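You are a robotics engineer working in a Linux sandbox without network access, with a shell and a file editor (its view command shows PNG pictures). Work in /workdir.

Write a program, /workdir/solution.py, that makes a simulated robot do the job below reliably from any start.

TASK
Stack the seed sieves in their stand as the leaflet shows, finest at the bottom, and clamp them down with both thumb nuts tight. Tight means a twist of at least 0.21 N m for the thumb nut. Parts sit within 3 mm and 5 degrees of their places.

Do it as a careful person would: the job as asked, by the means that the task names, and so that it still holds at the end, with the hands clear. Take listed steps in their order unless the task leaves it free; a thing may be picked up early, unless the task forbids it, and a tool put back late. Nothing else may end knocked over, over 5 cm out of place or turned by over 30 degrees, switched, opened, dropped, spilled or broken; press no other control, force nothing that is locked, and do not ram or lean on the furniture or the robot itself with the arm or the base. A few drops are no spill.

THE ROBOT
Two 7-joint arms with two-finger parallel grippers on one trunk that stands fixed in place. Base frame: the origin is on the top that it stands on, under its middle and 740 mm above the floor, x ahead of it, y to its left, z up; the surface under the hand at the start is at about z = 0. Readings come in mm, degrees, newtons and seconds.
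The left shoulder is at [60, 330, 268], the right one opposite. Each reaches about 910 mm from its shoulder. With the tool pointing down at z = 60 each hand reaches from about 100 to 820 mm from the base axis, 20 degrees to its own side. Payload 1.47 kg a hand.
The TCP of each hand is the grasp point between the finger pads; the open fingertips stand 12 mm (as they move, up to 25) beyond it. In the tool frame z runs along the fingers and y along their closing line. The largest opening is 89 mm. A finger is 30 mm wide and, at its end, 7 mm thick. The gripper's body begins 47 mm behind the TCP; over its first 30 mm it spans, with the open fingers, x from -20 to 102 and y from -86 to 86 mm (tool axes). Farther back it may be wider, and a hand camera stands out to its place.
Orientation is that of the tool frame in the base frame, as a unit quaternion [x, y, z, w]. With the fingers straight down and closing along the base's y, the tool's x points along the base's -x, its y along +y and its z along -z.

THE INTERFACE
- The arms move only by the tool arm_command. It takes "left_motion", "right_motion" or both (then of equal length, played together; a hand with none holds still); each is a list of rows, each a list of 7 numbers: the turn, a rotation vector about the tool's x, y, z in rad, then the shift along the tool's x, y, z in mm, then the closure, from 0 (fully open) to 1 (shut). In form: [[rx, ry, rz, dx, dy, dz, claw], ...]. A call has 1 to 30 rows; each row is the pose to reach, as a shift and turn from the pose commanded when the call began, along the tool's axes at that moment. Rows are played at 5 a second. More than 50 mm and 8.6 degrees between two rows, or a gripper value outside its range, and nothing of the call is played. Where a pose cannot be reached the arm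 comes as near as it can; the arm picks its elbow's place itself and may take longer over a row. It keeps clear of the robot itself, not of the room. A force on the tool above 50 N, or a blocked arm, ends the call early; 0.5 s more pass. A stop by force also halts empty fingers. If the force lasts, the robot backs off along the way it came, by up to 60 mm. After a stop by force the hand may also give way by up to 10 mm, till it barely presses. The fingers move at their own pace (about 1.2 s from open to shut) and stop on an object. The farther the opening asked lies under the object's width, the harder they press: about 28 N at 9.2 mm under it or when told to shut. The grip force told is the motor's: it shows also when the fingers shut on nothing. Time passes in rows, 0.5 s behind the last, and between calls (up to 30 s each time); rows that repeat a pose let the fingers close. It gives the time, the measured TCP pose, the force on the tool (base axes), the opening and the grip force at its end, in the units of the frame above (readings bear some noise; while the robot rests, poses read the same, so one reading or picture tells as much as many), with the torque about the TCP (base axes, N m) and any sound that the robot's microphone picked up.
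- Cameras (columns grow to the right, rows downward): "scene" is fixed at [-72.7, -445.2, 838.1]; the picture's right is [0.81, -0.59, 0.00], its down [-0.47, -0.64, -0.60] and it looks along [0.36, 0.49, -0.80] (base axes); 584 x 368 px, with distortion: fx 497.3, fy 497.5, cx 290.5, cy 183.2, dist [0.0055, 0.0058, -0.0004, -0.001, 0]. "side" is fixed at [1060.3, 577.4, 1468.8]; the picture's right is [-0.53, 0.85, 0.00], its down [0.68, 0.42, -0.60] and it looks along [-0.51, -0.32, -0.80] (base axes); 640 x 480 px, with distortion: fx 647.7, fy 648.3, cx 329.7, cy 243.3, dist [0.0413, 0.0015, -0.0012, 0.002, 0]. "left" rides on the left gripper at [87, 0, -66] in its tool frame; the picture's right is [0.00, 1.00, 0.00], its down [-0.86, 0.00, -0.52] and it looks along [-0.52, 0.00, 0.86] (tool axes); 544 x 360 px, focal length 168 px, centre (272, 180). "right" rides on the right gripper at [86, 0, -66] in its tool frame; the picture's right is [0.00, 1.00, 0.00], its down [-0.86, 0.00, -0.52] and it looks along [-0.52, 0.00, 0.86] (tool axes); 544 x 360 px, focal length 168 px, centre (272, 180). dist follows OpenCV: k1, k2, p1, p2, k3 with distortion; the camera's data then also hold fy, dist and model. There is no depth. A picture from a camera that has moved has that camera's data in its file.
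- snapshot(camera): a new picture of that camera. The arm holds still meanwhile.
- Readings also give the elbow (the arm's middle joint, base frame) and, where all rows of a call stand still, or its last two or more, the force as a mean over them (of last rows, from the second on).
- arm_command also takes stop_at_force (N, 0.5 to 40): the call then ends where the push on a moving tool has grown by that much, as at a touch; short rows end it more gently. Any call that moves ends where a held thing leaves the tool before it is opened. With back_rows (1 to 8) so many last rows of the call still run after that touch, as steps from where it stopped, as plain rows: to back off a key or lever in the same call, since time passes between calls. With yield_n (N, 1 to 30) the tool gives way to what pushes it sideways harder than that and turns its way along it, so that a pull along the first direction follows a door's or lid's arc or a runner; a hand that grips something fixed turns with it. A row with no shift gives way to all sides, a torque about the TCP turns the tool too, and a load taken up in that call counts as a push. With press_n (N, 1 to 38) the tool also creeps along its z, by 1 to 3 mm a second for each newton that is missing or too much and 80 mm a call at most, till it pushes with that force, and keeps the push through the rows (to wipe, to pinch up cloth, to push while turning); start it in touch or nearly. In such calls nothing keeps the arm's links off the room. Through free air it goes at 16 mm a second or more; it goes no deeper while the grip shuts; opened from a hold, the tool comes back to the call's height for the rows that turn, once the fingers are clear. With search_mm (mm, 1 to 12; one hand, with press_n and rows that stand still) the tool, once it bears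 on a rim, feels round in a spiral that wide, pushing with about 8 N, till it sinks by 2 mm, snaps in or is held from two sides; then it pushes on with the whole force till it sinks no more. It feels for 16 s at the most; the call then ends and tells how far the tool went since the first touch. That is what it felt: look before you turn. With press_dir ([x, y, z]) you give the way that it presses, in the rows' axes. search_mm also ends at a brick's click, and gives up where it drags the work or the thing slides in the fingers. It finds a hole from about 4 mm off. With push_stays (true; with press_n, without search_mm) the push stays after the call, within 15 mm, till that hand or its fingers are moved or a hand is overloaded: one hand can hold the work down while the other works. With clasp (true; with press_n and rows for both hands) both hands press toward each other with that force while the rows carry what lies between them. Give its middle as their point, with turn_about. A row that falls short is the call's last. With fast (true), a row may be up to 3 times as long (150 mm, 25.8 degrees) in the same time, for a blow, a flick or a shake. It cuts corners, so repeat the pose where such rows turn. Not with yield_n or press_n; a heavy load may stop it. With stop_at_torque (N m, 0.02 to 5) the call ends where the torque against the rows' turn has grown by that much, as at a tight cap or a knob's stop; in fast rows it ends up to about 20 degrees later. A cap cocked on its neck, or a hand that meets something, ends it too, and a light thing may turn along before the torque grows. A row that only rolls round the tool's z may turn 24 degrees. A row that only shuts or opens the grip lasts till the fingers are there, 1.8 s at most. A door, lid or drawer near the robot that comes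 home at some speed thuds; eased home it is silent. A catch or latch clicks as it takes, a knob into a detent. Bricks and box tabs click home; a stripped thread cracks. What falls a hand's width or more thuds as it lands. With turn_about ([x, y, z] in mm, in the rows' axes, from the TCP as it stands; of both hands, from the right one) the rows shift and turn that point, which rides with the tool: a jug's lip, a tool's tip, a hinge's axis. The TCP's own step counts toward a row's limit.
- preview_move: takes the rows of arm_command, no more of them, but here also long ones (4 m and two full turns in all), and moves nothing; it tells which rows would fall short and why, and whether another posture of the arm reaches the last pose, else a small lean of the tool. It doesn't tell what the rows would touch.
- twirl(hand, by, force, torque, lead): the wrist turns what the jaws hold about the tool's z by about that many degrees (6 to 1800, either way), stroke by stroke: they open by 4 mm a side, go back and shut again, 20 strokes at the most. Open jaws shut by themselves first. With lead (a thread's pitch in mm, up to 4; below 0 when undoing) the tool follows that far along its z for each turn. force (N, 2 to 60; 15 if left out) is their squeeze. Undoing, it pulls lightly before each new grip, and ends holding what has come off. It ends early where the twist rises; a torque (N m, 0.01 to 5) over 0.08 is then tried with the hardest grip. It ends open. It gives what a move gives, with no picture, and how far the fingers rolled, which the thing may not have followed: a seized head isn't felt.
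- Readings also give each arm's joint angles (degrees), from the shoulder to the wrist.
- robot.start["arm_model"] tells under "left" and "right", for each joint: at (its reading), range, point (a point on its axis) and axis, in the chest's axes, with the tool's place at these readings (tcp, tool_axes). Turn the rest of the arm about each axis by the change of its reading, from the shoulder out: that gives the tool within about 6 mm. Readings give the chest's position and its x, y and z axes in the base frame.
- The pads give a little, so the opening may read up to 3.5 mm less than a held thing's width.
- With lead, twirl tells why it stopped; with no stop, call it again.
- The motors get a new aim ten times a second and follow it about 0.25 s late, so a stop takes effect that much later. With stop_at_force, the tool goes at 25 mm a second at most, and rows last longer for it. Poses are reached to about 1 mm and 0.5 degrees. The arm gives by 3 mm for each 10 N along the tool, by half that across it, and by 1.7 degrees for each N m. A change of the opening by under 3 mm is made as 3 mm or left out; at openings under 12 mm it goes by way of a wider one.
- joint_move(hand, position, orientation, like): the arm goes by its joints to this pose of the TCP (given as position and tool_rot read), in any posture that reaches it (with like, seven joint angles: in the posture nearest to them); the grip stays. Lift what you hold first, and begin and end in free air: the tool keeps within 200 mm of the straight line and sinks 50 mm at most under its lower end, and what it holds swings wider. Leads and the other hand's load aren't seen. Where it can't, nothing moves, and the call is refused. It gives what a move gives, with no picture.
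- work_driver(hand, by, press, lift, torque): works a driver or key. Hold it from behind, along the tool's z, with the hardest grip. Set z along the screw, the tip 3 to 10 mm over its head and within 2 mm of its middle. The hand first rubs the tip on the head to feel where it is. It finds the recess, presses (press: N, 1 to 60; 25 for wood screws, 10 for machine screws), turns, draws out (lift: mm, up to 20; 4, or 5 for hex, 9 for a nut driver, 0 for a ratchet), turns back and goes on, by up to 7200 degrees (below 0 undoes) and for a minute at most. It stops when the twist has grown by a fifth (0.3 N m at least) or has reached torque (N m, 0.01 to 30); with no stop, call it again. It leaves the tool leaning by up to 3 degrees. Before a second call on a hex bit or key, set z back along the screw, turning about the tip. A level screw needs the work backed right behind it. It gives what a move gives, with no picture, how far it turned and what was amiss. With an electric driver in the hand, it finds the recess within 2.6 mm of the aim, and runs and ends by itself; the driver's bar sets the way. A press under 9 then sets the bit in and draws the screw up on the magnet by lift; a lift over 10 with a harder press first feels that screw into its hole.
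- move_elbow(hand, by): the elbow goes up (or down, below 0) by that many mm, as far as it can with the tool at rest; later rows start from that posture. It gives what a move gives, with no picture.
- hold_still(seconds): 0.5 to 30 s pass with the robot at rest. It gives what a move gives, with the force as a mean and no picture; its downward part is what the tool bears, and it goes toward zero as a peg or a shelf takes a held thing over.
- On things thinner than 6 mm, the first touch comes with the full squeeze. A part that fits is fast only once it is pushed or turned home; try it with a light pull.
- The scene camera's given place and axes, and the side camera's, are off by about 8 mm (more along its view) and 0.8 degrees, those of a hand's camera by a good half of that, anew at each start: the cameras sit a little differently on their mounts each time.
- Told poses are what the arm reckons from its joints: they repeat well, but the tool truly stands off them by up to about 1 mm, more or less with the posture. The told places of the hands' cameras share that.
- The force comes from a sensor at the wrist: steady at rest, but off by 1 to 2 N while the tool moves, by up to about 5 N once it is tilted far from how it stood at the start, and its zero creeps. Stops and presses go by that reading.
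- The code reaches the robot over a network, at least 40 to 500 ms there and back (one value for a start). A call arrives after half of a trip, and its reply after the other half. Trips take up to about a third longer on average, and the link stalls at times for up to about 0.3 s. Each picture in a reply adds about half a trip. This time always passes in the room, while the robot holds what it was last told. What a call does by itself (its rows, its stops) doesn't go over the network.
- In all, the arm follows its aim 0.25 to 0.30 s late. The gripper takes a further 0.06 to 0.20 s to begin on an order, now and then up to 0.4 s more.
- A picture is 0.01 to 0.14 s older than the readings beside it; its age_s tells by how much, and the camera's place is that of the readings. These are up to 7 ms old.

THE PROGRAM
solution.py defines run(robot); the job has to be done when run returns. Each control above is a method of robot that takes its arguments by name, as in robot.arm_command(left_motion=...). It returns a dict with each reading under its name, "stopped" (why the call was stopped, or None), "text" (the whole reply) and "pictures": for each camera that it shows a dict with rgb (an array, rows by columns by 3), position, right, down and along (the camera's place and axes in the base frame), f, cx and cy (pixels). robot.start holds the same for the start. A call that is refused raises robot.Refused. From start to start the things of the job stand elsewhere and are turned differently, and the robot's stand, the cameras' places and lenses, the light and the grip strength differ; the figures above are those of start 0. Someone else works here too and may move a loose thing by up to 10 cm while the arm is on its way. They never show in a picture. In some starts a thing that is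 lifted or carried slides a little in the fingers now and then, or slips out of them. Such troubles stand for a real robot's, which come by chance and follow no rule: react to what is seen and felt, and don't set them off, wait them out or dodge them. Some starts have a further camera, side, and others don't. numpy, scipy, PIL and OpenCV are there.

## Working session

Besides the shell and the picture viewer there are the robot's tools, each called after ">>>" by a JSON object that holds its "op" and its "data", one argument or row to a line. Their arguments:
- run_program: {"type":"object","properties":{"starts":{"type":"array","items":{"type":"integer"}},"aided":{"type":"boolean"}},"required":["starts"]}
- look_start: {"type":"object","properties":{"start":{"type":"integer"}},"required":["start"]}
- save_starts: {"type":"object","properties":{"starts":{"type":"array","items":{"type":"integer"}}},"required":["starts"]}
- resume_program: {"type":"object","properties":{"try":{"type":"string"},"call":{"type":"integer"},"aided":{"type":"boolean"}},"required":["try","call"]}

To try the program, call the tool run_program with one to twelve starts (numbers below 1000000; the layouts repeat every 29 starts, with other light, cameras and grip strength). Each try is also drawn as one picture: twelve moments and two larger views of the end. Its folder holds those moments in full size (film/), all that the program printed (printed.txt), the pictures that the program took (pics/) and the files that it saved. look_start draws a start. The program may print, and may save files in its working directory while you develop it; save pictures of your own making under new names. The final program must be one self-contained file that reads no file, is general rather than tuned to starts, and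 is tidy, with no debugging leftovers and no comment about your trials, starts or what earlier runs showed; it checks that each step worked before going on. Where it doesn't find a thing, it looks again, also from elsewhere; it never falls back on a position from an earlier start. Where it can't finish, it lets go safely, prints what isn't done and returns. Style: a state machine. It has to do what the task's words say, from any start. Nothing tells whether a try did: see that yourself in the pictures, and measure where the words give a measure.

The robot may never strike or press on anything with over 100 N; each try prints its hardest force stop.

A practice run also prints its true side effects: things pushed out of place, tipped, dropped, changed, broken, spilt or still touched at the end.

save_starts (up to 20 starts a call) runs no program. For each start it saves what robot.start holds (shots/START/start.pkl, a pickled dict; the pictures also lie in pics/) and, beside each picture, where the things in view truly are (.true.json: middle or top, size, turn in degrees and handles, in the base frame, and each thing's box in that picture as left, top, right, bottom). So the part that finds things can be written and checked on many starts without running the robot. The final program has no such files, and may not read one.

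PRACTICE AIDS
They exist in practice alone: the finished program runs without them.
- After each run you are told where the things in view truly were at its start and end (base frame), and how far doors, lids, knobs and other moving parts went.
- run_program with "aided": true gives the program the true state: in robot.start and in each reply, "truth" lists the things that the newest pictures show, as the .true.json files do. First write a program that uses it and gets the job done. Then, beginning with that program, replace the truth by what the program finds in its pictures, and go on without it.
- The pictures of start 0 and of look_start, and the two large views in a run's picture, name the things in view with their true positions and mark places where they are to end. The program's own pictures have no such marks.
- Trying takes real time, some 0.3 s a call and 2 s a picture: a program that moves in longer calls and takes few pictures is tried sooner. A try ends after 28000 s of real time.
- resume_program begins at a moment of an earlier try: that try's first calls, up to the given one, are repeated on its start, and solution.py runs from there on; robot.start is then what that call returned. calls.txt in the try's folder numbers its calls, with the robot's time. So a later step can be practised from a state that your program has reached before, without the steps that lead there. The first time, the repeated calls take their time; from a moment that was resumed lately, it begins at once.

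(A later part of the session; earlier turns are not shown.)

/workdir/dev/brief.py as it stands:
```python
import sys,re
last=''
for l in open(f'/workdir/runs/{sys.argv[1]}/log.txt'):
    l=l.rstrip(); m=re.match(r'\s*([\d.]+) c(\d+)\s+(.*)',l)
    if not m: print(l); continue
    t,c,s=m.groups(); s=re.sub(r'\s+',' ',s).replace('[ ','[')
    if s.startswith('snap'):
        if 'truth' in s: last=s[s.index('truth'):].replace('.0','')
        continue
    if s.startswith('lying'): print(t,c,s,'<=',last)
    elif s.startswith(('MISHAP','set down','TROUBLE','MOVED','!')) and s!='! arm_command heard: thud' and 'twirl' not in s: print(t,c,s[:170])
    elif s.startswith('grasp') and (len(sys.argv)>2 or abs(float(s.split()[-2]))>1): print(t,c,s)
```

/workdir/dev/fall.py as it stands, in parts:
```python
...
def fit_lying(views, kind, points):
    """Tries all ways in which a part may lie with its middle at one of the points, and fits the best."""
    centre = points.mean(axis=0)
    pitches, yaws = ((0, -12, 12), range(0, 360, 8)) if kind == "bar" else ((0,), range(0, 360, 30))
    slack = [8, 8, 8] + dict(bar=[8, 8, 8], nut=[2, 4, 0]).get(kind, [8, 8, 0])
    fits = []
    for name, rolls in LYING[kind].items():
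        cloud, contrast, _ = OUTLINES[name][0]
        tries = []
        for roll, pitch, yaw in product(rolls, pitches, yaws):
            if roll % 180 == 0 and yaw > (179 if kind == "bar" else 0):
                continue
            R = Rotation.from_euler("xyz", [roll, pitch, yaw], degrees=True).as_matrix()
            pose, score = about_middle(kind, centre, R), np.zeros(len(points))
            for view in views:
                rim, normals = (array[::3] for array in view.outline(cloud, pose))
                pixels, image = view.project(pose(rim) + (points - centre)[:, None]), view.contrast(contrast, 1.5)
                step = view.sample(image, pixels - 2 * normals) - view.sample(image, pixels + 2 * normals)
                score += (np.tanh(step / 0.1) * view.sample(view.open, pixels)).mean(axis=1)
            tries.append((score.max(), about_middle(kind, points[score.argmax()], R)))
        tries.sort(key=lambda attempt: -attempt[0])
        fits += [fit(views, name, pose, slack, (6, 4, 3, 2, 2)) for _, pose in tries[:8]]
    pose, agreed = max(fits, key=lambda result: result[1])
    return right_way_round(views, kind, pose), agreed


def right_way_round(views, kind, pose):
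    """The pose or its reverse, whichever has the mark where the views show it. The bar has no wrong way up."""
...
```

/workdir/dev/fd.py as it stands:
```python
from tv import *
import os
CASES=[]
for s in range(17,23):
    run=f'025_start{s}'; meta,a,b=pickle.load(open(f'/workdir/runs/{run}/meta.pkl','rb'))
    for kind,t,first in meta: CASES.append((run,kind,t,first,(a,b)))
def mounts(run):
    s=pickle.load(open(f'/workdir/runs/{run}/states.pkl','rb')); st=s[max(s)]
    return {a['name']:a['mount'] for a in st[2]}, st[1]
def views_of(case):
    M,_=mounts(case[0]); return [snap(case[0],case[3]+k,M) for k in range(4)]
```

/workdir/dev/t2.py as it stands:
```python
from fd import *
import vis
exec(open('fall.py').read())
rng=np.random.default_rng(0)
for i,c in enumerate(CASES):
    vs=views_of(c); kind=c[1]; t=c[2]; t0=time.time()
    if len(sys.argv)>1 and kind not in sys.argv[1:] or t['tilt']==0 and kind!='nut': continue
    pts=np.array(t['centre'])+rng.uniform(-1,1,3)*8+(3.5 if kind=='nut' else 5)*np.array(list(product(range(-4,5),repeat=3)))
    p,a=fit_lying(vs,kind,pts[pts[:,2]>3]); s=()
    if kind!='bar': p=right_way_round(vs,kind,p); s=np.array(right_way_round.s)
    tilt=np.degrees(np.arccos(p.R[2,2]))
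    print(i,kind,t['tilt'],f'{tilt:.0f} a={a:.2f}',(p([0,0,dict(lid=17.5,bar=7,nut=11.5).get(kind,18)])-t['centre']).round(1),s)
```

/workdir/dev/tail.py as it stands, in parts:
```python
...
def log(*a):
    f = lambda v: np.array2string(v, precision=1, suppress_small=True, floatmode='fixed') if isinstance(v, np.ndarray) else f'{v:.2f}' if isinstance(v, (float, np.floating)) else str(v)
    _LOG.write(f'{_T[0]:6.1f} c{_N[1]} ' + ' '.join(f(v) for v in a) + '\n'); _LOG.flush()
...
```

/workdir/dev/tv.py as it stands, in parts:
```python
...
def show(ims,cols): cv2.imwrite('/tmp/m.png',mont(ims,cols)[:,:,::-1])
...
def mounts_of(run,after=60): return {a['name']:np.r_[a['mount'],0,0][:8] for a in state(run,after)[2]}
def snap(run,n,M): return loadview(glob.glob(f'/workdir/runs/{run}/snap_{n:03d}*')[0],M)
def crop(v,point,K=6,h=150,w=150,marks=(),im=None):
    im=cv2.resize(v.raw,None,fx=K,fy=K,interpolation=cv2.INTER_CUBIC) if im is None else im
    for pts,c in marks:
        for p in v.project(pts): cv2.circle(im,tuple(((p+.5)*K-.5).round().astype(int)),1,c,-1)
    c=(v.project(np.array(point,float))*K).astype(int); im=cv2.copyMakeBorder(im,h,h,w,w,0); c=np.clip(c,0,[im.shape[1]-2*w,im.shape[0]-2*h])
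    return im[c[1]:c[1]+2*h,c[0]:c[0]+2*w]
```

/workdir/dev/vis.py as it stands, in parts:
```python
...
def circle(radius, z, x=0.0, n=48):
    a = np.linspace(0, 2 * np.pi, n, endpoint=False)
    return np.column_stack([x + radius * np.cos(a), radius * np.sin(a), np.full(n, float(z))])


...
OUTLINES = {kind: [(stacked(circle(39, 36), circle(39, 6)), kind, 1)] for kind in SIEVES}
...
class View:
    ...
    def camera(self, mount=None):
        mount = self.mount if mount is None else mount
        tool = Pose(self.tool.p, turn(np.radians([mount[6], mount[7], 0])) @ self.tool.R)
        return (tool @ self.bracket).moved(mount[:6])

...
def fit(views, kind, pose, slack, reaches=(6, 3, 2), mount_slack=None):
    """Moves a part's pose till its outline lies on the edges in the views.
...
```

View /workdir/runs/028_start27/film.png

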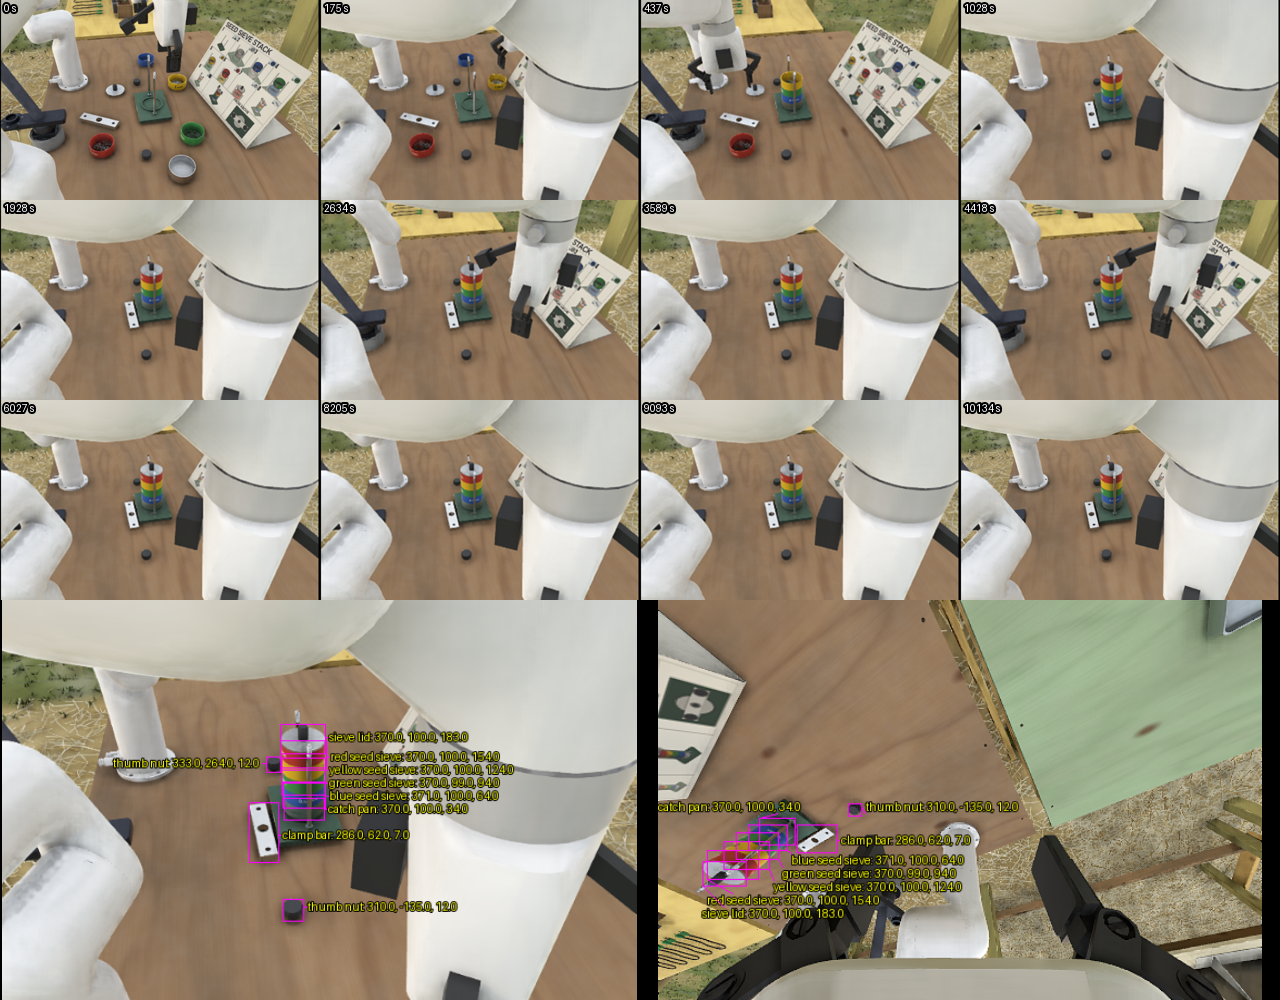

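```bash
cd /workdir/dev; sed -n '/c399 /,/c422 /p' ../runs/028_start26/log.txt | cut -c1-200; sed -n '412,421p' ../runs/028_start26/calls.txt | cut -c1-220; python3 brief.py 028_start28 | tail -32 | grep -v "0\.3[0-9] \[" | cut -c1-170; sed -n '/c686 /,/c724 /p' ../runs/028_start25/log.txt | cut -c1-160 | head -20
```

```text
 787.7 c399   lying [355.3 209.0  33.1] [  7.6 -53.9 -83.9] 0.53 [ 7.6 35.0]
 787.7 c399 == choose lid
 793.5 c402   grasp lid left [-23.0 321.3  30.4  60.4   0.0   0.9]
 793.5 c402 == approach lid
 798.3 c404    snap 119 truth [357.0, 199.0, 18.0] y-78.0 t142 
 801.1 c406    snap 120 truth [357.0, 199.0, 18.0] y-78.0 t142 
 805.7 c409    snap 121 truth [357.0, 199.0, 18.0] y-78.0 t142 
 805.7 c409 == take lid
 808.2 c410 == move_aside lid
 813.5 c413   set down 5.10 -30 4 425 45 76.80
 830.9 c419    ! arm_command stopped in row 4 (left hand): the held thing left the tool; the commanded pose is now the measured one
 830.9 c419   TROUBLE stopped in row 4 (left hand): the held thing left the tool; the commanded pose is now the measured one
 830.9 c419 == recover lid
 841.8 c424 == survey lid
 848.5 c427    snap 122 truth [438.0, 437.0, 18.0] y106.0 t0 
 851.6 c429    snap 123 truth [438.0, 437.0, 18.0] y106.0 t0 
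 864.0 c434    snap 124 truth [438.0, 437.0, 18.0] y106.0 t0 
 867.1 c436    snap 125 truth [438.0, 437.0, 18.0] y106.0 t0 
 867.1 c436   found stand [370.2  -0.3   0.0] -90.04 0.88 0.66
 867.1 c436   found leaflet [796.2 225.2   0.0] -89.08 0.93 0.17
 867.1 c436   found leaflet [585.8   9.0   0.0] 1.99 0.92 0.61
 867.1 c436   found lid [437.0 435.5   0.0] 0.00 0.94 0.81
 867.1 c436   found bar [509.1 -76.1   0.0] 77.97 0.98 0.96
 867.1 c436   found nut [370.8 254.5   0.0] 0.00 1.00 0.96
 867.1 c436   found nut [ 309.8 -277.8    0.0] 0.00 0.99 0.97
 867.1 c436   spots [ 495.0 -120.0] [513.0 -36.0]
 867.1 c436 == choose lid
 874.5 c438 == inspect lid
 881.8 c441    snap 126 truth [438.0, 437.0, 18.0] y106.0 t0 
 890.1 c445    snap 127 truth [438.0, 437.0, 18.0] y106.0 t0 
 898.3 c449    snap 128 truth [438.0, 437.0, 18.0] y106.0 t0 
 906.5 c453    snap 129 truth [438.0, 437.0, 18.0] y106.0 t0 
 909.1 c454   lying [437.6 437.0  -0.4] [ -0.5  -0.2 100.0] 1.00 [81.5 35.0]
 909.1 c454 == choose lid
 914.8 c457   grasp lid left [ 15.8 392.4  37.0  27.8   0.0  -0.0]
 914.8 c457 == approach lid
 917.6 c459    snap 130 truth [438.0, 437.0, 18.0] y106.0 t0 
 917.6 c459   seen [437.6 436.7   0.0] -0.00 1.00
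 920.4 c461    snap 131 truth [438.0, 437.0, 18.0] y106.0 t0 
 920.4 c461   seen [438.0 436.6   0.0] -0.00 1.00
 925.2 c464    snap 132 truth [438.0, 437.0, 18.0] y106.0 t0 
 925.2 c464   seen [437.9 436.6   0.0] -0.00 0.87
 925.2 c464 == take lid
 928.0 c466    snap 133 truth [438.0, 437.0, 18.0] y106.0 t0 
 928.0 c466   grip [ 0.4  0.0 36.7] 18.10
 931.0 c468    snap 134 truth [438.0, 436.0, 243.0] y106.0 t0 
 931.0 c468   held [-1.4  0.4  1.0] 1.64 0.90 18.10
 931.0 c468 == carry lid
 935.3 c470    snap 135 truth [370.0, 0.0, 250.0] y60.0 t1 
 935.3 c470   held [-1.9  0.4  0.9] 2.93 0.91 18.10
 935.3 c470   stand [370.0  -0.3   0.0] -90.27 0.97
 937.3 c471 == seat lid
 938.8 c473    snap 136 truth [369.0, 0.0, 211.0] y60.0 t0 
 938.8 c473   held [-1.7  0.3  0.9] 2.63 0.94 18.10
 943.2 c475   seat lid True [  0.3  -0.3 165.9] [0.8, -1.3, 0.4]
 943.2 c475 == check lid
 946.9 c478    snap 137 truth [369.0, 0.0, 183.0] y60.0 t0 
 946.9 c478   check [-0.4 -0.9 -1.6] 1.40 1.00
 946.9 c478 == choose bar
 952.5 c482   grasp bar right [-29.5 515.9  27.0  48.5   0.0  -0.0]
 952.5 c482 == approach bar
 957.1 c484    snap 138 truth [511.0, -77.0, 7.0] y78.0 t0 
 957.1 c484   seen [510.5 -75.5   0.0] 78.22 0.97
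 959.9 c486    snap 139 truth [511.0, -77.0, 7.0] y78.0 t0 
 959.9 c486   seen [510.5 -76.2   0.0] 78.19 1.00
 964.7 c489    snap 140 truth [511.0, -77.0, 7.0] y78.0 t0 
 964.7 c489   seen [510.4 -76.4   0.0] 78.17 1.00
 964.7 c489 == take bar
 967.4 c491    snap 141 truth [511.0, -77.0, 7.0] y78.0 t0 
 967.4 c491   grip [-0.6  0.0 26.8] 31.90
 970.4 c493    snap 142 truth [510.0, -77.0, 242.0] y78.0 t0 
 970.4 c493   held [-0.1 -0.0 -0.0] 0.15 1.00 31.90
 970.4 c493 == carry bar
 970.4 c493 MISHAP bar near
 975.0 c495    ! arm_command heard: thud
 977.3 c496 == recover bar
 983.0 c499 == survey bar
 989.6 c502    snap 143 truth [465.0, -41.0, 16.0] y108.0 t90 
 992.8 c504    snap 144 truth [465.0, -41.0, 16.0] y108.0 t90 
1005.3 c509    snap 145 truth [465.0, -41.0, 16.0] y108.0 t90 
1008.5 c511    snap 146 truth [465.0, -41.0, 16.0] y108.0 t90 
1008.5 c511   found stand [370.4  -0.4   0.0] -89.74 0.88 0.68
1008.5 c511   found leaflet [797.1 225.8   0.0] -88.97 0.93 0.19
1008.5 c511   found leaflet [586.0   9.3   0.0] 1.91 0.93 0.57
1008.5 c511   found nut [371.5 254.6   0.0] 0.00 1.00 0.85
1008.5 c511   found nut [ 309.6 -277.8    0.0] 0.00 0.99 1.00
1014.9 c513    snap 147 truth [465.0, -41.0, 16.0] y108.0 t90 
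1019.4 c515    snap 148 truth [465.0, -41.0, 16.0] y108.0 t90 
1023.3 c517    snap 149 truth [465.0, -41.0, 16.0] y108.0 t90 
1031.6 c521    snap 150 truth [465.0, -41.0, 16.0] y108.0 t90 
1035.9 c523    snap 151 truth [465.0, -41.0, 16.0] y108.0 t90 
1039.9 c525    snap 152 truth [465.0, -41.0, 16.0] y108.0 t90 
1039.9 c525   found stand [368.9   0.3   0.0] -89.80 0.79 0.60
1039.9 c525   found leaflet [584.6  11.9   0.0] 1.96 0.95 0.51
1039.9 c525   found nut [372.3 254.7   0.0] 0.00 0.99 1.00
1039.9 c525   found nut [ 310.5 -277.6    0.0] 0.00 0.98 1.00
1046.4 c527    snap 153 truth [465.0, -41.0, 16.0] y108.0 t90 
1051.8 c529    snap 154 truth [465.0, -41.0, 16.0] y108.0 t90 
1056.3 c531    snap 155 truth [465.0, -41.0, 16.0] y108.0 t90 
1065.4 c535    snap 156 truth [465.0, -41.0, 16.0] y108.0 t90 
1070.7 c537    snap 157 truth [465.0, -41.0, 16.0] y108.0 t90 
1075.3 c539    snap 158 truth [465.0, -41.0, 16.0] y108.0 t90 
1075.3 c539   found stand [370.6  -0.0   0.0] -89.81 0.86 0.53
1075.3 c539   found leaflet [584.2  11.6   0.0] 2.13 0.94 0.57
1075.3 c539   found nut [371.8 254.7   0.0] 0.00 0.99 1.00
1075.3 c539   found nut [ 310.2 -277.5    0.0] 0.00 0.98 1.00
1075.3 c539   spots [465.0 -42.0] [447.0   6.0] [480.0 -90.0]
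1075.3 c539 == choose bar
1083.1 c541 == inspect bar
1092.5 c545    snap 159 truth [465.0, -41.0, 16.0] y108.0 t90 
1100.2 c549    snap 160 truth [465.0, -41.0, 16.0] y108.0 t90 
1108.0 c553    snap 161 truth [465.0, -41.0, 16.0] y108.0 t90 
1115.9 c557    snap 162 truth [465.0, -41.0, 16.0] y108.0 t90 
1118.2 c558   lying [463.1 -40.7   9.2] [  0.0  -0.1 100.0] 1.00 [81.5 35.0]
1118.2 c558 == choose bar
1129.1 c561   grasp bar right [-31.2 485.8  36.2  77.3  -0.0  -0.0]
1129.1 c561 == approach bar
1134.5 c563    snap 163 truth [465.0, -41.0, 16.0] y108.0 t90 
1137.2 c565    snap 164 truth [465.0, -41.0, 16.0] y108.0 t90 
1142.1 c568    snap 165 truth [465.0, -41.0, 16.0] y108.0 t90 
1142.1 c568 == take bar
1144.9 c569 == move_aside bar
1150.1 c572   set down 0.27 None -4 425 90 14.10
1168.1 c580 == survey bar
1170.8 c582    snap 166 truth [503.0, -259.0, 7.0] y96.0 t0 
1174.0 c584    snap 167 truth [503.0, -259.0, 7.0] y96.0 t0 
1186.6 c589    snap 168 truth [503.0, -259.0, 7.0] y96.0 t0 
1189.8 c591    snap 169 truth [503.0, -259.0, 7.0] y96.0 t0 
1189.8 c591   found stand [370.0  -0.4   0.0] -90.03 0.88 0.67
1189.8 c591   found leaflet [797.0 226.1   0.0] -88.84 0.93 0.17
1189.8 c591   found leaflet [585.8  10.7   0.0] 2.11 0.92 0.56
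1189.8 c591   found bar [ 501.2 -257.9    0.0] -83.60 0.98 0.94
1189.8 c591   found nut [371.0 254.5   0.0] 0.00 0.99 0.92
1189.8 c591   found nut [ 309.7 -277.4    0.0] 0.00 0.99 0.89
1189.8 c591   spots [ 492.0 -252.0] [ 498.0 -303.0] [ 585.0 -138.0]
1189.8 c591 == choose bar
1197.6 c593 == inspect bar
1206.5 c597    snap 170 truth [503.0, -259.0, 7.0] y96.0 t0 
1214.8 c601    snap 171 truth [503.0, -259.0, 7.0] y96.0 t0 
1223.1 c605    snap 172 truth [503.0, -259.0, 7.0] y96.0 t0 
1231.4 c609    snap 173 truth [503.0, -259.0, 7.0] y96.0 t0 
1234.0 c610   lying [ 502.5 -258.3   -0.1] [  0.0  -0.2 100.0] 1.00 [81.5 35.0]
1234.0 c610 == choose bar
1242.7 c613   grasp bar right [ -9.2 448.3  27.0  87.2   0.0  -0.0]
1242.7 c613 == approach bar
1247.7 c615    snap 174 truth [503.0, -259.0, 7.0] y96.0 t0 
1247.7 c615   seen [ 502.7 -257.6    0.0] 96.54 0.95
1250.4 c617    snap 175 truth [503.0, -259.0, 7.0] y96.0 t0 
1250.4 c617   seen [ 502.5 -258.3    0.0] 96.44 0.96
1255.3 c620    snap 176 truth [503.0, -259.0, 7.0] y96.0 t0 
1255.3 c620   seen [ 502.1 -258.9    0.0] 96.45 0.99
1255.3 c620 == take bar
1257.9 c622    snap 177 truth [504.0, -259.0, 7.0] y96.0 t0 
1257.9 c622   grip [-0.2  0.0 27.1] 31.90
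1260.9 c624    snap 178 truth [503.0, -259.0, 242.0] y96.0 t0 
1260.9 c624   held [-0.3  0.0  0.5] 0.31 1.00 31.90
1260.9 c624 == carry bar
1266.8 c626    snap 179 truth [369.0, -1.0, 249.0] y-58.0 t0 
1266.8 c626   held [0.3 0.1 3.1] 0.10 0.92 31.90
1274.2 c629    snap 180 truth [370.0, 0.0, 245.0] y122.0 t0 
1274.2 c629   held [ 0.0 -0.1  3.5] 0.17 0.91 31.90
1274.2 c629   stand [369.2   0.1   0.0] -89.55 0.97
1277.1 c630 == seat bar
1278.5 c632    snap 181 truth [370.0, -1.0, 230.0] y90.0 t0 
1278.5 c632   held [ 0.0 -0.0 -0.1] 0.07 0.91 31.90
1286.6 c635   seat bar True [  0.0   0.3 175.7] [-0.6, 0.0, -0.4]
1286.6 c635 == check bar
1290.3 c638    snap 182 truth [370.0, 0.0, 183.0] y90.0 t0 
1290.3 c638   check [-0.4  0.6 -0.1] 0.11 0.79
1290.3 c638 == choose nut
1295.9 c642   grasp nut left [-13.6 320.0  30.0  28.4   0.0  -0.0]
1295.9 c642 == approach nut
1299.5 c644    snap 183 truth [372.0, 255.0, 12.0] y-10.0 t0 
1299.5 c644   seen [371.6 254.8   0.0] 0.00 1.00
1302.3 c646    snap 184 truth [372.0, 255.0, 12.0] y-10.0 t0 
1302.3 c646   seen [371.6 255.0   0.0] 0.00 0.93
1307.1 c649    snap 185 truth [372.0, 255.0, 12.0] y-10.0 t0 
1307.1 c649   seen [372.1 254.2   0.0] 0.00 0.59
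1307.1 c649 == take nut
1309.7 c651    snap 186 truth [372.0, 255.0, 12.0] y-10.0 t0 
1309.7 c651   grip [ 0.3  0.0 29.8] 31.90
1312.6 c653    snap 187 truth [372.0, 253.0, 243.0] y-10.0 t0 
1312.6 c653   held [-0.2  0.3  0.4] 0.75 1.00 31.90
1312.6 c653 == carry nut
1312.6 c653 MISHAP nut top
1321.7 c656 == recover nut
1328.6 c659 == survey nut
1335.3 c662    snap 188 truth [370.0, -57.0, 209.0] y91.0 t0 
1338.5 c664    snap 189 truth [370.0, -57.0, 209.0] y91.0 t0 
1350.8 c669    snap 190 truth [370.0, -57.0, 209.0] y91.0 t0 
1354.0 c671    snap 191 truth [370.0, -57.0, 209.0] y91.0 t0 
1354.0 c671   found stand [370.1  -0.2   0.0] -89.87 0.88 0.65
1354.0 c671   found leaflet [795.4 224.2   0.0] -89.82 0.91 0.15
1354.0 c671   found leaflet [585.9   9.2   0.0] 1.96 0.90 0.56
1354.0 c671   found nut [ 309.5 -277.8    0.0] 0.00 0.99 0.98
1358.5 c673    snap 192 truth [370.0, -57.0, 209.0] y91.0 t0 
1362.9 c675    snap 193 truth [370.0, -57.0, 209.0] y91.0 t0 
1366.9 c677    snap 194 truth [311.0, -278.0, 12.0] y57.0 t0 
1375.0 c681    snap 195 truth [370.0, -57.0, 209.0] y91.0 t0 
1379.2 c683    snap 196 truth [370.0, -57.0, 209.0] y91.0 t0 
1383.2 c685    snap 197 truth [370.0, -57.0, 209.0] y91.0 t0 
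1383.2 c685   found stand [369.0   0.3   0.0] -89.89 0.74 0.52
1383.2 c685   found leaflet [584.3  11.8   0.0] 1.99 0.95 0.46
1383.2 c685   found nut [ 310.5 -277.6    0.0] 0.00 0.98 1.00
1388.9 c687    snap 198 truth [370.0, -57.0, 209.0] y91.0 t0 
1394.2 c689    snap 199 truth [370.0, -57.0, 209.0] y91.0 t0 
1398.8 c691    snap 200 truth [370.0, -57.0, 209.0] y91.0 t0 
1407.5 c695    snap 201 truth [311.0, -278.0, 12.0] y57.0 t0 
1412.9 c697    snap 202 truth [370.0, -57.0, 209.0] y91.0 t0 
1417.5 c699    snap 203 truth [370.0, -57.0, 209.0] y91.0 t0 
1417.5 c699   found stand [370.7  -0.1   0.0] -89.89 0.88 0.53
1417.5 c699   found leaflet [584.0  11.5   0.0] 2.19 0.94 0.57
1417.5 c699   found nut [ 310.2 -277.6    0.0] 0.00 0.98 1.00
1417.5 c699   spots [423.0 -81.0] [423.0  81.0] [ 51.0 -36.0]
1417.5 c699 == choose nut
1425.2 c701 == inspect nut
1434.0 c705    snap 204 truth [370.0, -57.0, 209.0] y91.0 t0 
1441.1 c709    snap 205 truth [370.0, -57.0, 209.0] y91.0 t0 
1448.6 c713    snap 206 truth [370.0, -57.0, 209.0] y91.0 t0 
1456.1 c717    snap 207 truth [370.0, -57.0, 209.0] y91.0 t0 
1458.0 c718   lying [429.9 -72.2  10.5] [-100.0    2.9   -1.2] 0.37 [29.2  0.0]
1458.0 c718 == choose nut
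1463.9 c720 == inspect nut
1473.1 c724    snap 208 truth [370.0, -57.0, 209.0] y91.0 t0 
1478.8 c727    snap 209 truth [370.0, -57.0, 209.0] y91.0 t0 
1484.4 c730    snap 210 truth [370.0, -57.0, 209.0] y91.0 t0 
1490.0 c733    snap 211 truth [370.0, -57.0, 209.0] y91.0 t0 
1490.0 c733   lying [369.8 -57.0 196.7] [ -0.8  -0.5 100.0] 0.95 [50.0 13.5]
1490.0 c733 == choose nut
1499.8 c736   grasp nut right [-41.4 412.8 226.8  30.6   0.0  -0.3]
1499.8 c736 == approach nut
1504.2 c738    snap 212 truth [370.0, -57.0, 209.0] y91.0 t0 
1506.1 c740    snap 213 truth [370.0, -57.0, 209.0] y91.0 t0 
1511.0 c743    snap 214 truth [370.0, -57.0, 209.0] y91.0 t0 
1511.0 c743 == take nut
1513.5 c744 == move_aside nut
1515.4 c745   pull True [1.4 0.6 2.9]
1516.8 c746 == run_down nut
1531.1 c752    snap 215 truth [370.0, -57.0, 209.0] y89.0 t0 
1531.1 c752   nut [  0.5  -1.3 196.3] 0.98
1591.7 c755    ! twirl fingers rolled: 900.0 | strokes: 6
1657.7 c756    ! twirl fingers rolled: 831.0 | strokes: 7
1661.0 c759    snap 216 truth [370.0, -57.0, 203.0] y157.0 t0 
1661.0 c759   nut [ -0.3  -0.4 192.5] 0.98
1661.0 c759 == choose nut
1665.0 c762   grasp nut right [-11.8 255.7  30.0  30.2   0.0  -0.0]
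1665.0 c762 == approach nut
1668.7 c764    snap 217 truth [370.0, -57.0, 203.0] y157.0 t0 
1668.7 c764   seen [ 310.4 -277.7    0.0] 0.00 1.00
1671.4 c766    snap 218 truth [311.0, -278.0, 12.0] y57.0 t0 
1671.4 c766   seen [ 310.3 -277.5    0.0] 0.00 0.95
1676.3 c769    snap 219 truth [311.0, -278.0, 12.0] y57.0 t0 
1676.3 c769   seen [ 309.6 -277.8    0.0] 0.00 0.65
1676.3 c769 == take nut
1678.8 c771    snap 220 truth [311.0, -278.0, 12.0] y57.0 t0 
1678.8 c771   grip [-0.5  0.0 30.4] 30.80
1681.8 c773    snap 221 truth [310.0, -278.0, 244.0] y57.0 t0 
1681.8 c773   held [-0.2  0.0 -0.2] 0.09 1.00 30.80
1681.8 c773 == carry nut
1681.8 c773 MISHAP nut top
1690.7 c776 == recover nut
1697.5 c779 == survey nut
1705.0 c782    snap 222 truth [370.0, -57.0, 203.0] y157.0 t0 
1708.2 c784    snap 223 truth [370.0, -57.0, 203.0] y157.0 t0 
1720.5 c789    snap 224 truth [370.0, 57.0, 209.0] y136.0 t0 
1723.7 c791    snap 225 truth [370.0, 57.0, 209.0] y136.0 t0 
1723.7 c791   found stand [370.1  -0.2   0.0] -89.94 0.88 0.66
1723.7 c791   found leaflet [795.7 222.1   0.0] -90.71 0.91 0.17
1723.7 c791   found leaflet [585.8   9.2   0.0] 1.88 0.90 0.59
1728.5 c793    snap 226 truth [370.0, 57.0, 209.0] y136.0 t0 
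1732.8 c795    snap 227 truth [370.0, 57.0, 209.0] y136.0 t0 
1736.8 c797    snap 228 truth [370.0, 57.0, 209.0] y136.0 t0 
1745.2 c801    snap 229 truth [370.0, -57.0, 203.0] y157.0 t0 
1749.6 c803    snap 230 truth [370.0, -57.0, 203.0] y157.0 t0 
1753.5 c805    snap 231 truth [370.0, -57.0, 203.0] y157.0 t0 
1753.5 c805   found stand [368.4   0.3   0.0] -89.77 0.74 0.52
1753.5 c805   found leaflet [584.5  11.9   0.0] 1.90 0.95 0.52
1759.3 c807    snap 232 truth [370.0, -57.0, 203.0] y157.0 t0 
1764.7 c809    snap 233 truth [370.0, -57.0, 203.0] y157.0 t0 
1769.3 c811    snap 234 truth [370.0, 57.0, 209.0] y136.0 t0 
1778.3 c815    snap 235 truth [370.0, 57.0, 209.0] y136.0 t0 
1783.6 c817    snap 236 truth [370.0, 57.0, 209.0] y136.0 t0 
1788.2 c819    snap 237 truth [370.0, -57.0, 203.0] y157.0 t0 
1788.2 c819   found stand [370.7   0.4   0.0] -89.99 0.88 0.55
1788.2 c819   found leaflet [584.1  11.6   0.0] 2.13 0.93 0.58
1788.2 c819   spots [423.0  84.0] [423.0 -72.0] [330.0 -87.0]
1788.2 c819 == choose nut
1795.0 c821 == inspect nut
1803.8 c825    snap 238 truth [370.0, 57.0, 209.0] y136.0 t0 
1810.8 c829    snap 239 truth [370.0, 57.0, 209.0] y136.0 t0 
1818.4 c833    snap 240 truth [370.0, 57.0, 209.0] y136.0 t0 
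1826.2 c837    snap 241 truth [370.0, 57.0, 209.0] y136.0 t0 
1828.5 c838   lying [419.5  53.2   8.4] [ -1.6 100.0   1.3] 0.34 [37.5 50.0]
1828.5 c838 == choose nut
1834.4 c840 == inspect nut
1843.6 c844    snap 242 truth [370.0, 57.0, 209.0] y136.0 t0 
1849.2 c847    snap 243 truth [370.0, -57.0, 203.0] y157.0 t0 
1854.8 c850    snap 244 truth [370.0, 57.0, 209.0] y136.0 t0 
1860.6 c853    snap 245 truth [370.0, 57.0, 209.0] y136.0 t0 
1860.6 c853   lying [370.2  56.8 196.8] [  2.7  -0.0 100.0] 0.96 [50.0 16.7]
1860.6 c853 == choose nut
1871.1 c856   grasp nut left [-41.3 413.8 226.9  30.7  -0.0  -1.5]
1871.1 c856 == approach nut
1875.5 c858    snap 246 truth [370.0, 57.0, 209.0] y136.0 t0 
1877.4 c860    snap 247 truth [370.0, 57.0, 209.0] y136.0 t0 
1882.0 c863    snap 248 truth [370.0, 57.0, 209.0] y136.0 t0 
1882.0 c863 == take nut
1884.8 c864 == move_aside nut
1886.4 c865   pull True [0.0 0.0 0.0]
1887.9 c866 == run_down nut
1899.3 c872    snap 249 truth [370.0, 57.0, 209.0] y136.0 t0 
1899.3 c872   nut [  0.8  -0.2 197.0] 0.97
1959.5 c875    ! twirl fingers rolled: 900.0 | strokes: 6
2025.5 c876    ! twirl fingers rolled: 900.0 | strokes: 6
2041.1 c877    ! twirl fingers rolled: 118.0 | strokes: 2
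2044.4 c880    snap 250 truth [370.0, 57.0, 202.0] y14.0 t0 
2044.4 c880   nut [  0.2  -0.1 189.8] 0.79
2044.4 c880 == choose 
2050.4 c882 == finish 
412 811.0 s preview_move
413 813.5 s arm_command
414 815.8 s arm_command
415 821.1 s arm_command
416 823.0 s arm_command
417 827.1 s arm_command
418 829.1 s arm_command
419 830.9 s arm_command
420 832.7 s arm_command
421 835.4 s arm_command
3506.2 1695 lying [435.1 63.3 22.9] [-100.0 0.5 0.7] 0.60 [0.0 45.8] <= truth [193, -211, 12] y-4 t0
3512.0 1713 grasp nut right [-42.2 181.9 33.0 29.8 -15.0 -0.0]
3534.6 1726 set down -14.54 None -52 250 45 30.80
3738.9 1769 TROUBLE there is no room to grasp the part
3898.8 1846 lying [387.3 -5.4 204.3] [-99.2 -12.4 -2.8] 0.55 [0.0 37.5] <= truth [370, -7, 202] y-122 t0
3975.7 1882 lying [310.3 120.4 5.8] [100.0 0.5 -2.1] 0.45 [41.7 0.0] <= truth [370, -7, 202] y-122 t0
4134.5 1956 lying [382.5 -6.6 203.0] [-99.6 -9.4 -0.4] 0.68 [0.0 0.0] <= truth [370, -7, 202] y-122 t0
4192.7 1980 ! arm_command right hand out of reach, approached as far as the arm can: row 2 (row 2: the arm would meet the robot's body; short by 33.0 mm and 0.0 degrees)
4192.7 1980 TROUBLE the right arm fell short
4328.1 2044 lying [416.9 103.7 7.8] [3.1 99.9 1.7] 0.41 [45.8 50.0] <= truth [370, -7, 202] y-122 t0
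4415.0 2080 ! arm_command right hand out of reach, approached as far as the arm can: row 11 (row 11: the arm would meet the robot's body; short by 3.0 mm and 1.0 degrees)
4415.9 2081 ! arm_command right hand out of reach, approached as far as the arm can: row 1 (row 1: the arm would meet the robot's body; short by 38.0 mm and 0.0 degrees)
4415.9 2081 TROUBLE the right arm fell short
4622.6 2177 lying [379.1 136.0 13.1] [-1.1 -100.0 0.2] 0.46 [50.0 0.0] <= truth [370, -7, 202] y-122 t0
4657.3 2194 lying [431.2 -24.2 14.1] [-99.6 8.8 -0.1] 0.45 [37.5 0.0] <= truth [370, -7, 202] y-122 t0
4820.3 2270 lying [382.9 -6.7 203.5] [-99.8 -5.4 -1.5] 0.65 [0.0 0.0] <= truth [370, -7, 202] y-122 t0
4860.4 2287 lying [431.8 -23.4 12.2] [-99.6 8.4 -0.4] 0.40 [37.5 0.0] <= truth [370, -7, 202] y-122 t0
4898.0 2306 lying [325.6 104.0 12.3] [0.3 100.0 3.0] 0.44 [41.7 50.0] <= truth [370, -7, 202] y-122 t0
5060.4 2382 lying [387.0 -6.3 203.6] [-99.7 -7.4 -2.2] 0.66 [0.0 41.7] <= truth [370, -7, 202] y-122 t0
5100.9 2399 lying [431.3 -23.5 10.6] [-99.5 9.7 0.3] 0.40 [20.8 0.0] <= truth [370, -7, 202] y-122 t0
5135.4 2416 lying [441.0 -17.8 17.6] [-100.0 1.2 0.7] 0.41 [0.0 0.0] <= truth [370, -7, 202] y-122 t0
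1118.5 c686   lying [347.5  71.1  16.7] [ 82.9 -55.7  -4.8] 0.86 [50.0  0.0]
1118.5 c686 == choose nut
1123.5 c689   grasp nut right [-19.4 231.4  30.0  28.6   0.0  -0.0]
1123.5 c689 == approach nut
1126.8 c691    snap 182 truth [278.0, -253.0, 12.0] y-81.0 t0 
1126.8 c691   seen [ 278.1 -253.2    0.0] 0.00 1.00
1129.0 c693    snap 183 truth [278.0, -253.0, 12.0] y-81.0 t0 
1129.0 c693   seen [ 278.2 -253.4    0.0] 0.00 0.95
1132.7 c696    snap 184 truth [278.0, -253.0, 12.0] y-81.0 t0 
1132.7 c696   seen [ 278.3 -253.2    0.0] 0.00 0.71
1132.7 c696 == take nut
1134.7 c698    snap 185 truth [279.0, -253.0, 12.0] y-80.0 t0 
1134.7 c698   grip [-0.3  0.0 29.6] 31.60
1137.0 c700    snap 186 truth [278.0, -254.0, 245.0] y-80.0 t1 
1137.0 c700   held [-0.3 -0.0  0.1] 0.29 1.00 31.60
1137.0 c700 == carry nut
1141.2 c702    snap 187 truth [322.0, -49.0, 254.0] y173.0 t1 
1141.2 c702   held [-0.2  0.2 -0.2] 0.29 0.84 31.60
1148.1 c705    snap 188 truth [322.0, -51.0, 254.0] y-7.0 t1 
1148.1 c705   held [-0.3  0.0  0.1] 0.29 1.00 31.60
```

```bash
cd /workdir/dev; grep -n -B5 "c686 .*lying" ../runs/028_start25/log.txt | cut -c1-100; grep -n -B5 "c920 .*lying" ../runs/028_start28/log.txt | cut -c1-100; grep -n -B5 "c399 .*lying" ../runs/028_start26/log.txt | cut -c1-100
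```

```text
504-1089.0 c669 == inspect nut
505-1097.3 c673    snap 178 truth [358.0, 65.0, 12.0] y-103.0 t0 
506-1103.2 c677    snap 179 truth [358.0, 65.0, 12.0] y-103.0 t0 
507-1109.5 c681    snap 180 truth [358.0, 65.0, 12.0] y-103.0 t0 
508-1116.5 c685    snap 181 truth [358.0, 65.0, 12.0] y-103.0 t0 
509:1118.5 c686   lying [347.5  71.1  16.7] [ 82.9 -55.7  -4.8] 0.86 [50.0  0.0]
610-1809.5 c903 == inspect nut
611-1818.0 c907    snap 255 truth [193.0, -211.0, 12.0] y-4.0 t0 
612-1824.8 c911    snap 256 truth [193.0, -211.0, 12.0] y-4.0 t0 
613-1832.1 c915    snap 257 truth [193.0, -211.0, 12.0] y-4.0 t0 
614-1839.5 c919    snap 258 truth [193.0, -211.0, 12.0] y-4.0 t0 
615:1841.2 c920   lying [401.8  62.7  16.8] [100.0  -2.8  -0.2] 0.64 [25.0 50.0]
329- 750.9 c382 == inspect lid
330- 760.1 c386    snap 115 truth [357.0, 199.0, 18.0] y-78.0 t142 
331- 768.5 c390    snap 116 truth [357.0, 199.0, 18.0] y-78.0 t142 
332- 776.8 c394    snap 117 truth [357.0, 199.0, 18.0] y-78.0 t142 
333- 785.1 c398    snap 118 truth [357.0, 199.0, 18.0] y-78.0 t142 
334: 787.7 c399   lying [355.3 209.0  33.1] [  7.6 -53.9 -83.9] 0.53 [ 7.6 35.0]
```

```bash
cd /workdir/dev; cat > t6.py <<'E'
from fd import *
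exec(open('fall.py').read())
ims=[]
for run,ns,c in (('028_start25',(178,179,180,181),[358,65,12]),('028_start28',(255,256,257,258),[410,62,20])):
    M=mounts_of(run,200)
    vs=[snap(run,n,M) for n in ns]
    ims+=[crop(v,c,K=5,h=150,w=150) for v in vs]
    print([v.tool.p for v in vs])
show(ims,4)
E
python3 t6.py; grep "c669\|c667" ../runs/028_start25/log.txt | cut -c1-150; python3 t2.py nut | cut -c1-60
```

```text
[array([334. ,  60.4, 247.6]), array([360.2,  38.3, 246.8]), array([383.4,  62.8, 172. ]), array([360.9,  88. , 127.2])]
[array([417.2,  76.4, 232.5]), array([446.3,  60.7, 247.3]), array([465.5,  86.9, 126.8]), array([439.5, 109.1, 232.7])]
1083.1 c667    snap 177 truth [278.0, -253.0, 12.0] y-81.0 t0 
1083.1 c667   found stand [321.9 -50.7   0.0] -90.12 0.84 0.66
1083.1 c667   found leaflet [551.0  74.8   0.0] -1.18 0.94 0.59
1083.1 c667   found nut [ 278.2 -253.0    0.0] 0.00 0.99 0.97
1083.1 c667   found nut [358.6  63.6   0.0] 0.00 0.96 0.90
1083.1 c667   spots [381.0  18.0] [ 285.0 -141.0] [ 354.0 -144.0]
1083.1 c667 == choose nut
1089.0 c669 == inspect nut
6 nut 180 178 a=0.96 [ 0.5 -0.3  1.4] [100.  50.]
7 nut 180 179 a=0.93 [ 0.4 -0.3 -0.7] [100.  50.]
14 nut 0 0 a=0.54 [ 1.7 -1.3 -0.2] [50.    7.29]
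15 nut 90 90 a=0.84 [-0.3 -0.9 -0.4] [58.33  0.  ]
22 nut 0 1 a=0.85 [-0.8  0.8 -1.3] [50.    9.38]
23 nut 0 90 a=0.82 [0.1 1.3 3. ] [41.67 33.33]
30 nut 180 176 a=0.75 [-0.3 -0.1  1.6] [96.88 50.  ]
31 nut 180 179 a=0.96 [-0.2 -0.2  1.6] [100.  50.]
39 nut 180 180 a=0.96 [-0.9  0.6  1.6] [100.  50.]
47 nut 0 1 a=0.96 [-0.4 -1.   0.1] [50.  0.]
```

View /tmp/m.png

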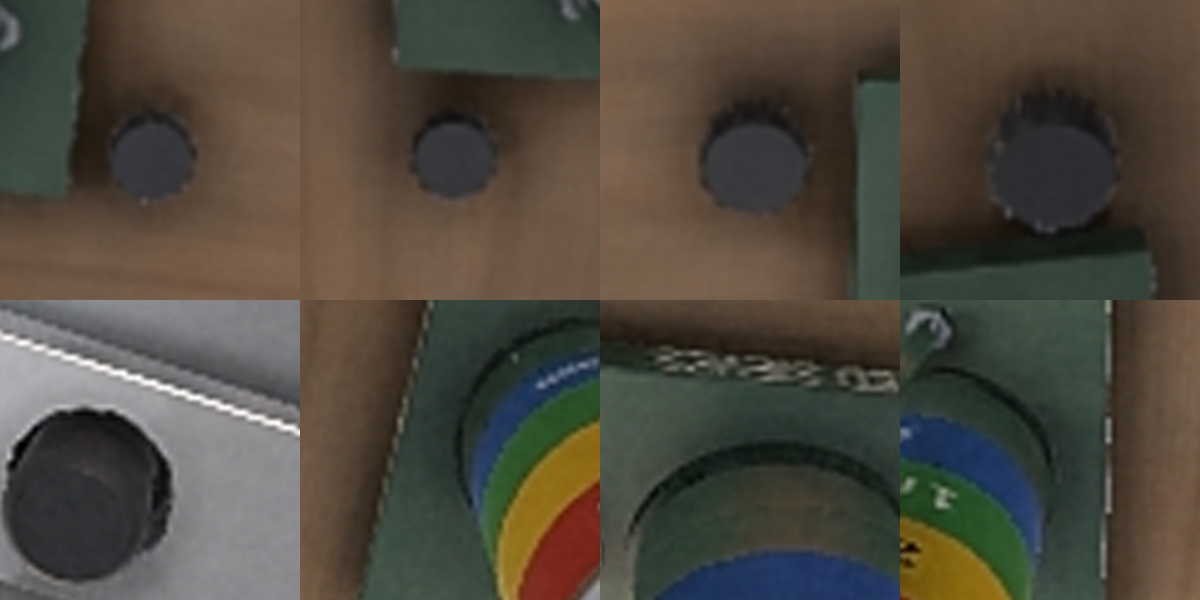

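```bash
cd /workdir/dev; cat > nutcases.py <<'E'
from fd import *
import re
def inspections(kind, runs):
    for run in runs:
        L=open(f'../runs/{run}/log.txt').read().split('\n'); M=None
        for i,l in enumerate(L):
            m=re.search(r'== inspect (\w+)',l)
            if m and m[1]==kind:
                sn=[re.search(r'snap (\d+) truth \[(.*)\] y.* t(\d+)',x) for x in L[i+1:i+5]]
                ly=re.search(r'lying \[(.*?)\]',L[i+5])
                if all(sn) and ly:
                    p=np.array(ly[1].split(),float); c=np.array(eval('['+sn[0][2]+']'))
                    if np.linalg.norm(p-c)<25:
                        M=M or mounts_of(run,200); yield run,[snap(run,int(s[1]),M) for s in sn],c,int(sn[0][3])
def allcases(kind):
    for c in CASES:
        if c[1]==kind: yield c[0],views_of(c),np.array(c[2]['centre']),c[2]['tilt']
    yield from inspections(kind,['027_start23','027_start24','028_start25','028_start26'])
E
cat > t6.py <<'E'
from nutcases import *
src=open('fall.py').read().replace("    pose, agreed = max(fits","    fit_lying.fits=fits\n    pose, agreed = max(fits")
exec(src)
OUTLINES['nut top']=[(circle(13.8,23),'bright',1)]
OUTLINES['nut sole']=[(circle(11,0),'bright',1)]
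for run,vs,c,t in allcases('nut'):
    pts=c+2+4*np.array(list(product(range(-4,5),repeat=3)))
    p,a=fit_lying(vs,'nut',pts[pts[:,2]>3])
    out=[]
    for sel in (lambda p:p.tilt<30, lambda p:p.tilt>=30):
        f=[x for x in fit_lying.fits if sel(x[0])]
        if not f: out.append(None); continue
        q,s=max(f,key=lambda x:x[1]); q=right_way_round(vs,'nut',q)
        e=[]
        for name,sg in (('nut top',1),('nut sole',-1)):
            fa=[v for v in vs if sg*q.R[:,2]@(v.camera().p-q.p)>0.25*np.linalg.norm(v.camera().p-q.p)]
            e.append(round(fit(fa,name,q,[1,1,1,0,0,0],(2,2))[1],2) if fa else None)
        out.append((round(s,2),round(q([0,0,11.5])[2]-c[2],1),*e))
    print(run,c,t,str(out).replace('np.float64',''))
E
python3 t6.py
```

```text
025_start17 [ 432. -289.   12.] 180 [((0.93), (-1.2), None, (0.64)), ((0.73), (-3.4), (0.2), (0.14))]
025_start17 [490. 287.  12.] 180 [((0.93), (1.8), None, (0.59)), ((0.75), (-2.8), (0.08), (0.12))]
025_start18 [ 474. -288.   18.] 0 [((0.54), (-0.2), (0.77), None), ((0.51), (1.9), 0.0, (0.21))]
025_start18 [147.   5.  16.] 90 [((0.63), (-3.2), (0.29), None), ((0.85), (-0.4), 0.0, 0.0)]
025_start19 [406. -10.  28.] 0 [((0.86), (-1.3), (0.7), None), ((0.76), (3.4), (0.25), (0.19))]
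025_start19 [288. -14.  12.] 0 [((0.87), (0.4), (0.71), None), ((0.82), (2.9), (0.19), (0.04))]
025_start20 [290. -30.  12.] 180 [((0.75), (1.6), None, (0.83)), ((0.72), (0.1), (0.03), None)]
025_start20 [234. 198.  12.] 180 [None, ((0.78), (-3.0), (0.3), (0.1))]
025_start21 [419. 452.  12.] 180 [((0.96), (1.6), None, (0.58)), ((0.76), (-2.8), 0.0, (0.09))]
025_start22 [313.  61.  28.] 0 [((0.96), (0.1), (0.57), None), ((0.85), (2.4), (0.29), None)]
027_start23 [422. 288.  16.] 90 [((0.67), (-5.6), (0.17), None), ((0.95), (-0.3), 0.0, 0.0)]
027_start23 [402. 314.  12.] 0 [None, ((0.77), (1.9), (0.08), 0.0)]
027_start23 [402. 314.  12.] 0 [((0.99), (-0.3), (0.57), None), ((0.78), (1.8), (0.15), (0.1))]
027_start23 [ 308. -296.   12.] 180 [((0.96), (1.2), None, (0.57)), ((0.76), (-3.3), 0.0, 0.0)]
027_start23 [ 309. -296.   12.] 0 [None, ((0.83), (1.4), (0.02), 0.0)]
027_start24 [370. 296.  12.] 180 [((0.93), (1.7), None, (0.64)), ((0.76), (-2.9), (0.18), (0.16))]
027_start24 [371. 296.  12.] 0 [((0.96), (-0.4), (0.56), None), ((0.81), (1.7), 0.0, 0.0)]
027_start24 [ 306. -261.   16.] 90 [((0.82), (-2.6), (0.26), None), ((1.0), (-0.2), 0.0, 0.0)]
027_start24 [ 290. -229.   12.] 0 [((1.0), (-2.9), (0.53), None), ((0.85), (1.7), (0.19), (0.06))]
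028_start25 [358.  65.  12.] 0 [((0.81), (-1.0), (0.73), None), ((0.84), (4.2), (0.08), None)]
028_start25 [ 92. 185.  12.] 180 [((0.88), (1.8), None, (0.59)), ((0.69), (-3.2), (0.14), None)]
028_start25 [251. 169.  12.] 0 [None, ((0.8), (1.6), 0.0, 0.0)]
028_start26 [370. -57. 209.] 0 [None, ((0.79), (1.0), (0.04), None)]
028_start26 [370.  57. 209.] 0 [((0.96), (-0.7), (0.4), None), ((0.77), (1.1), (0.11), None)]
```

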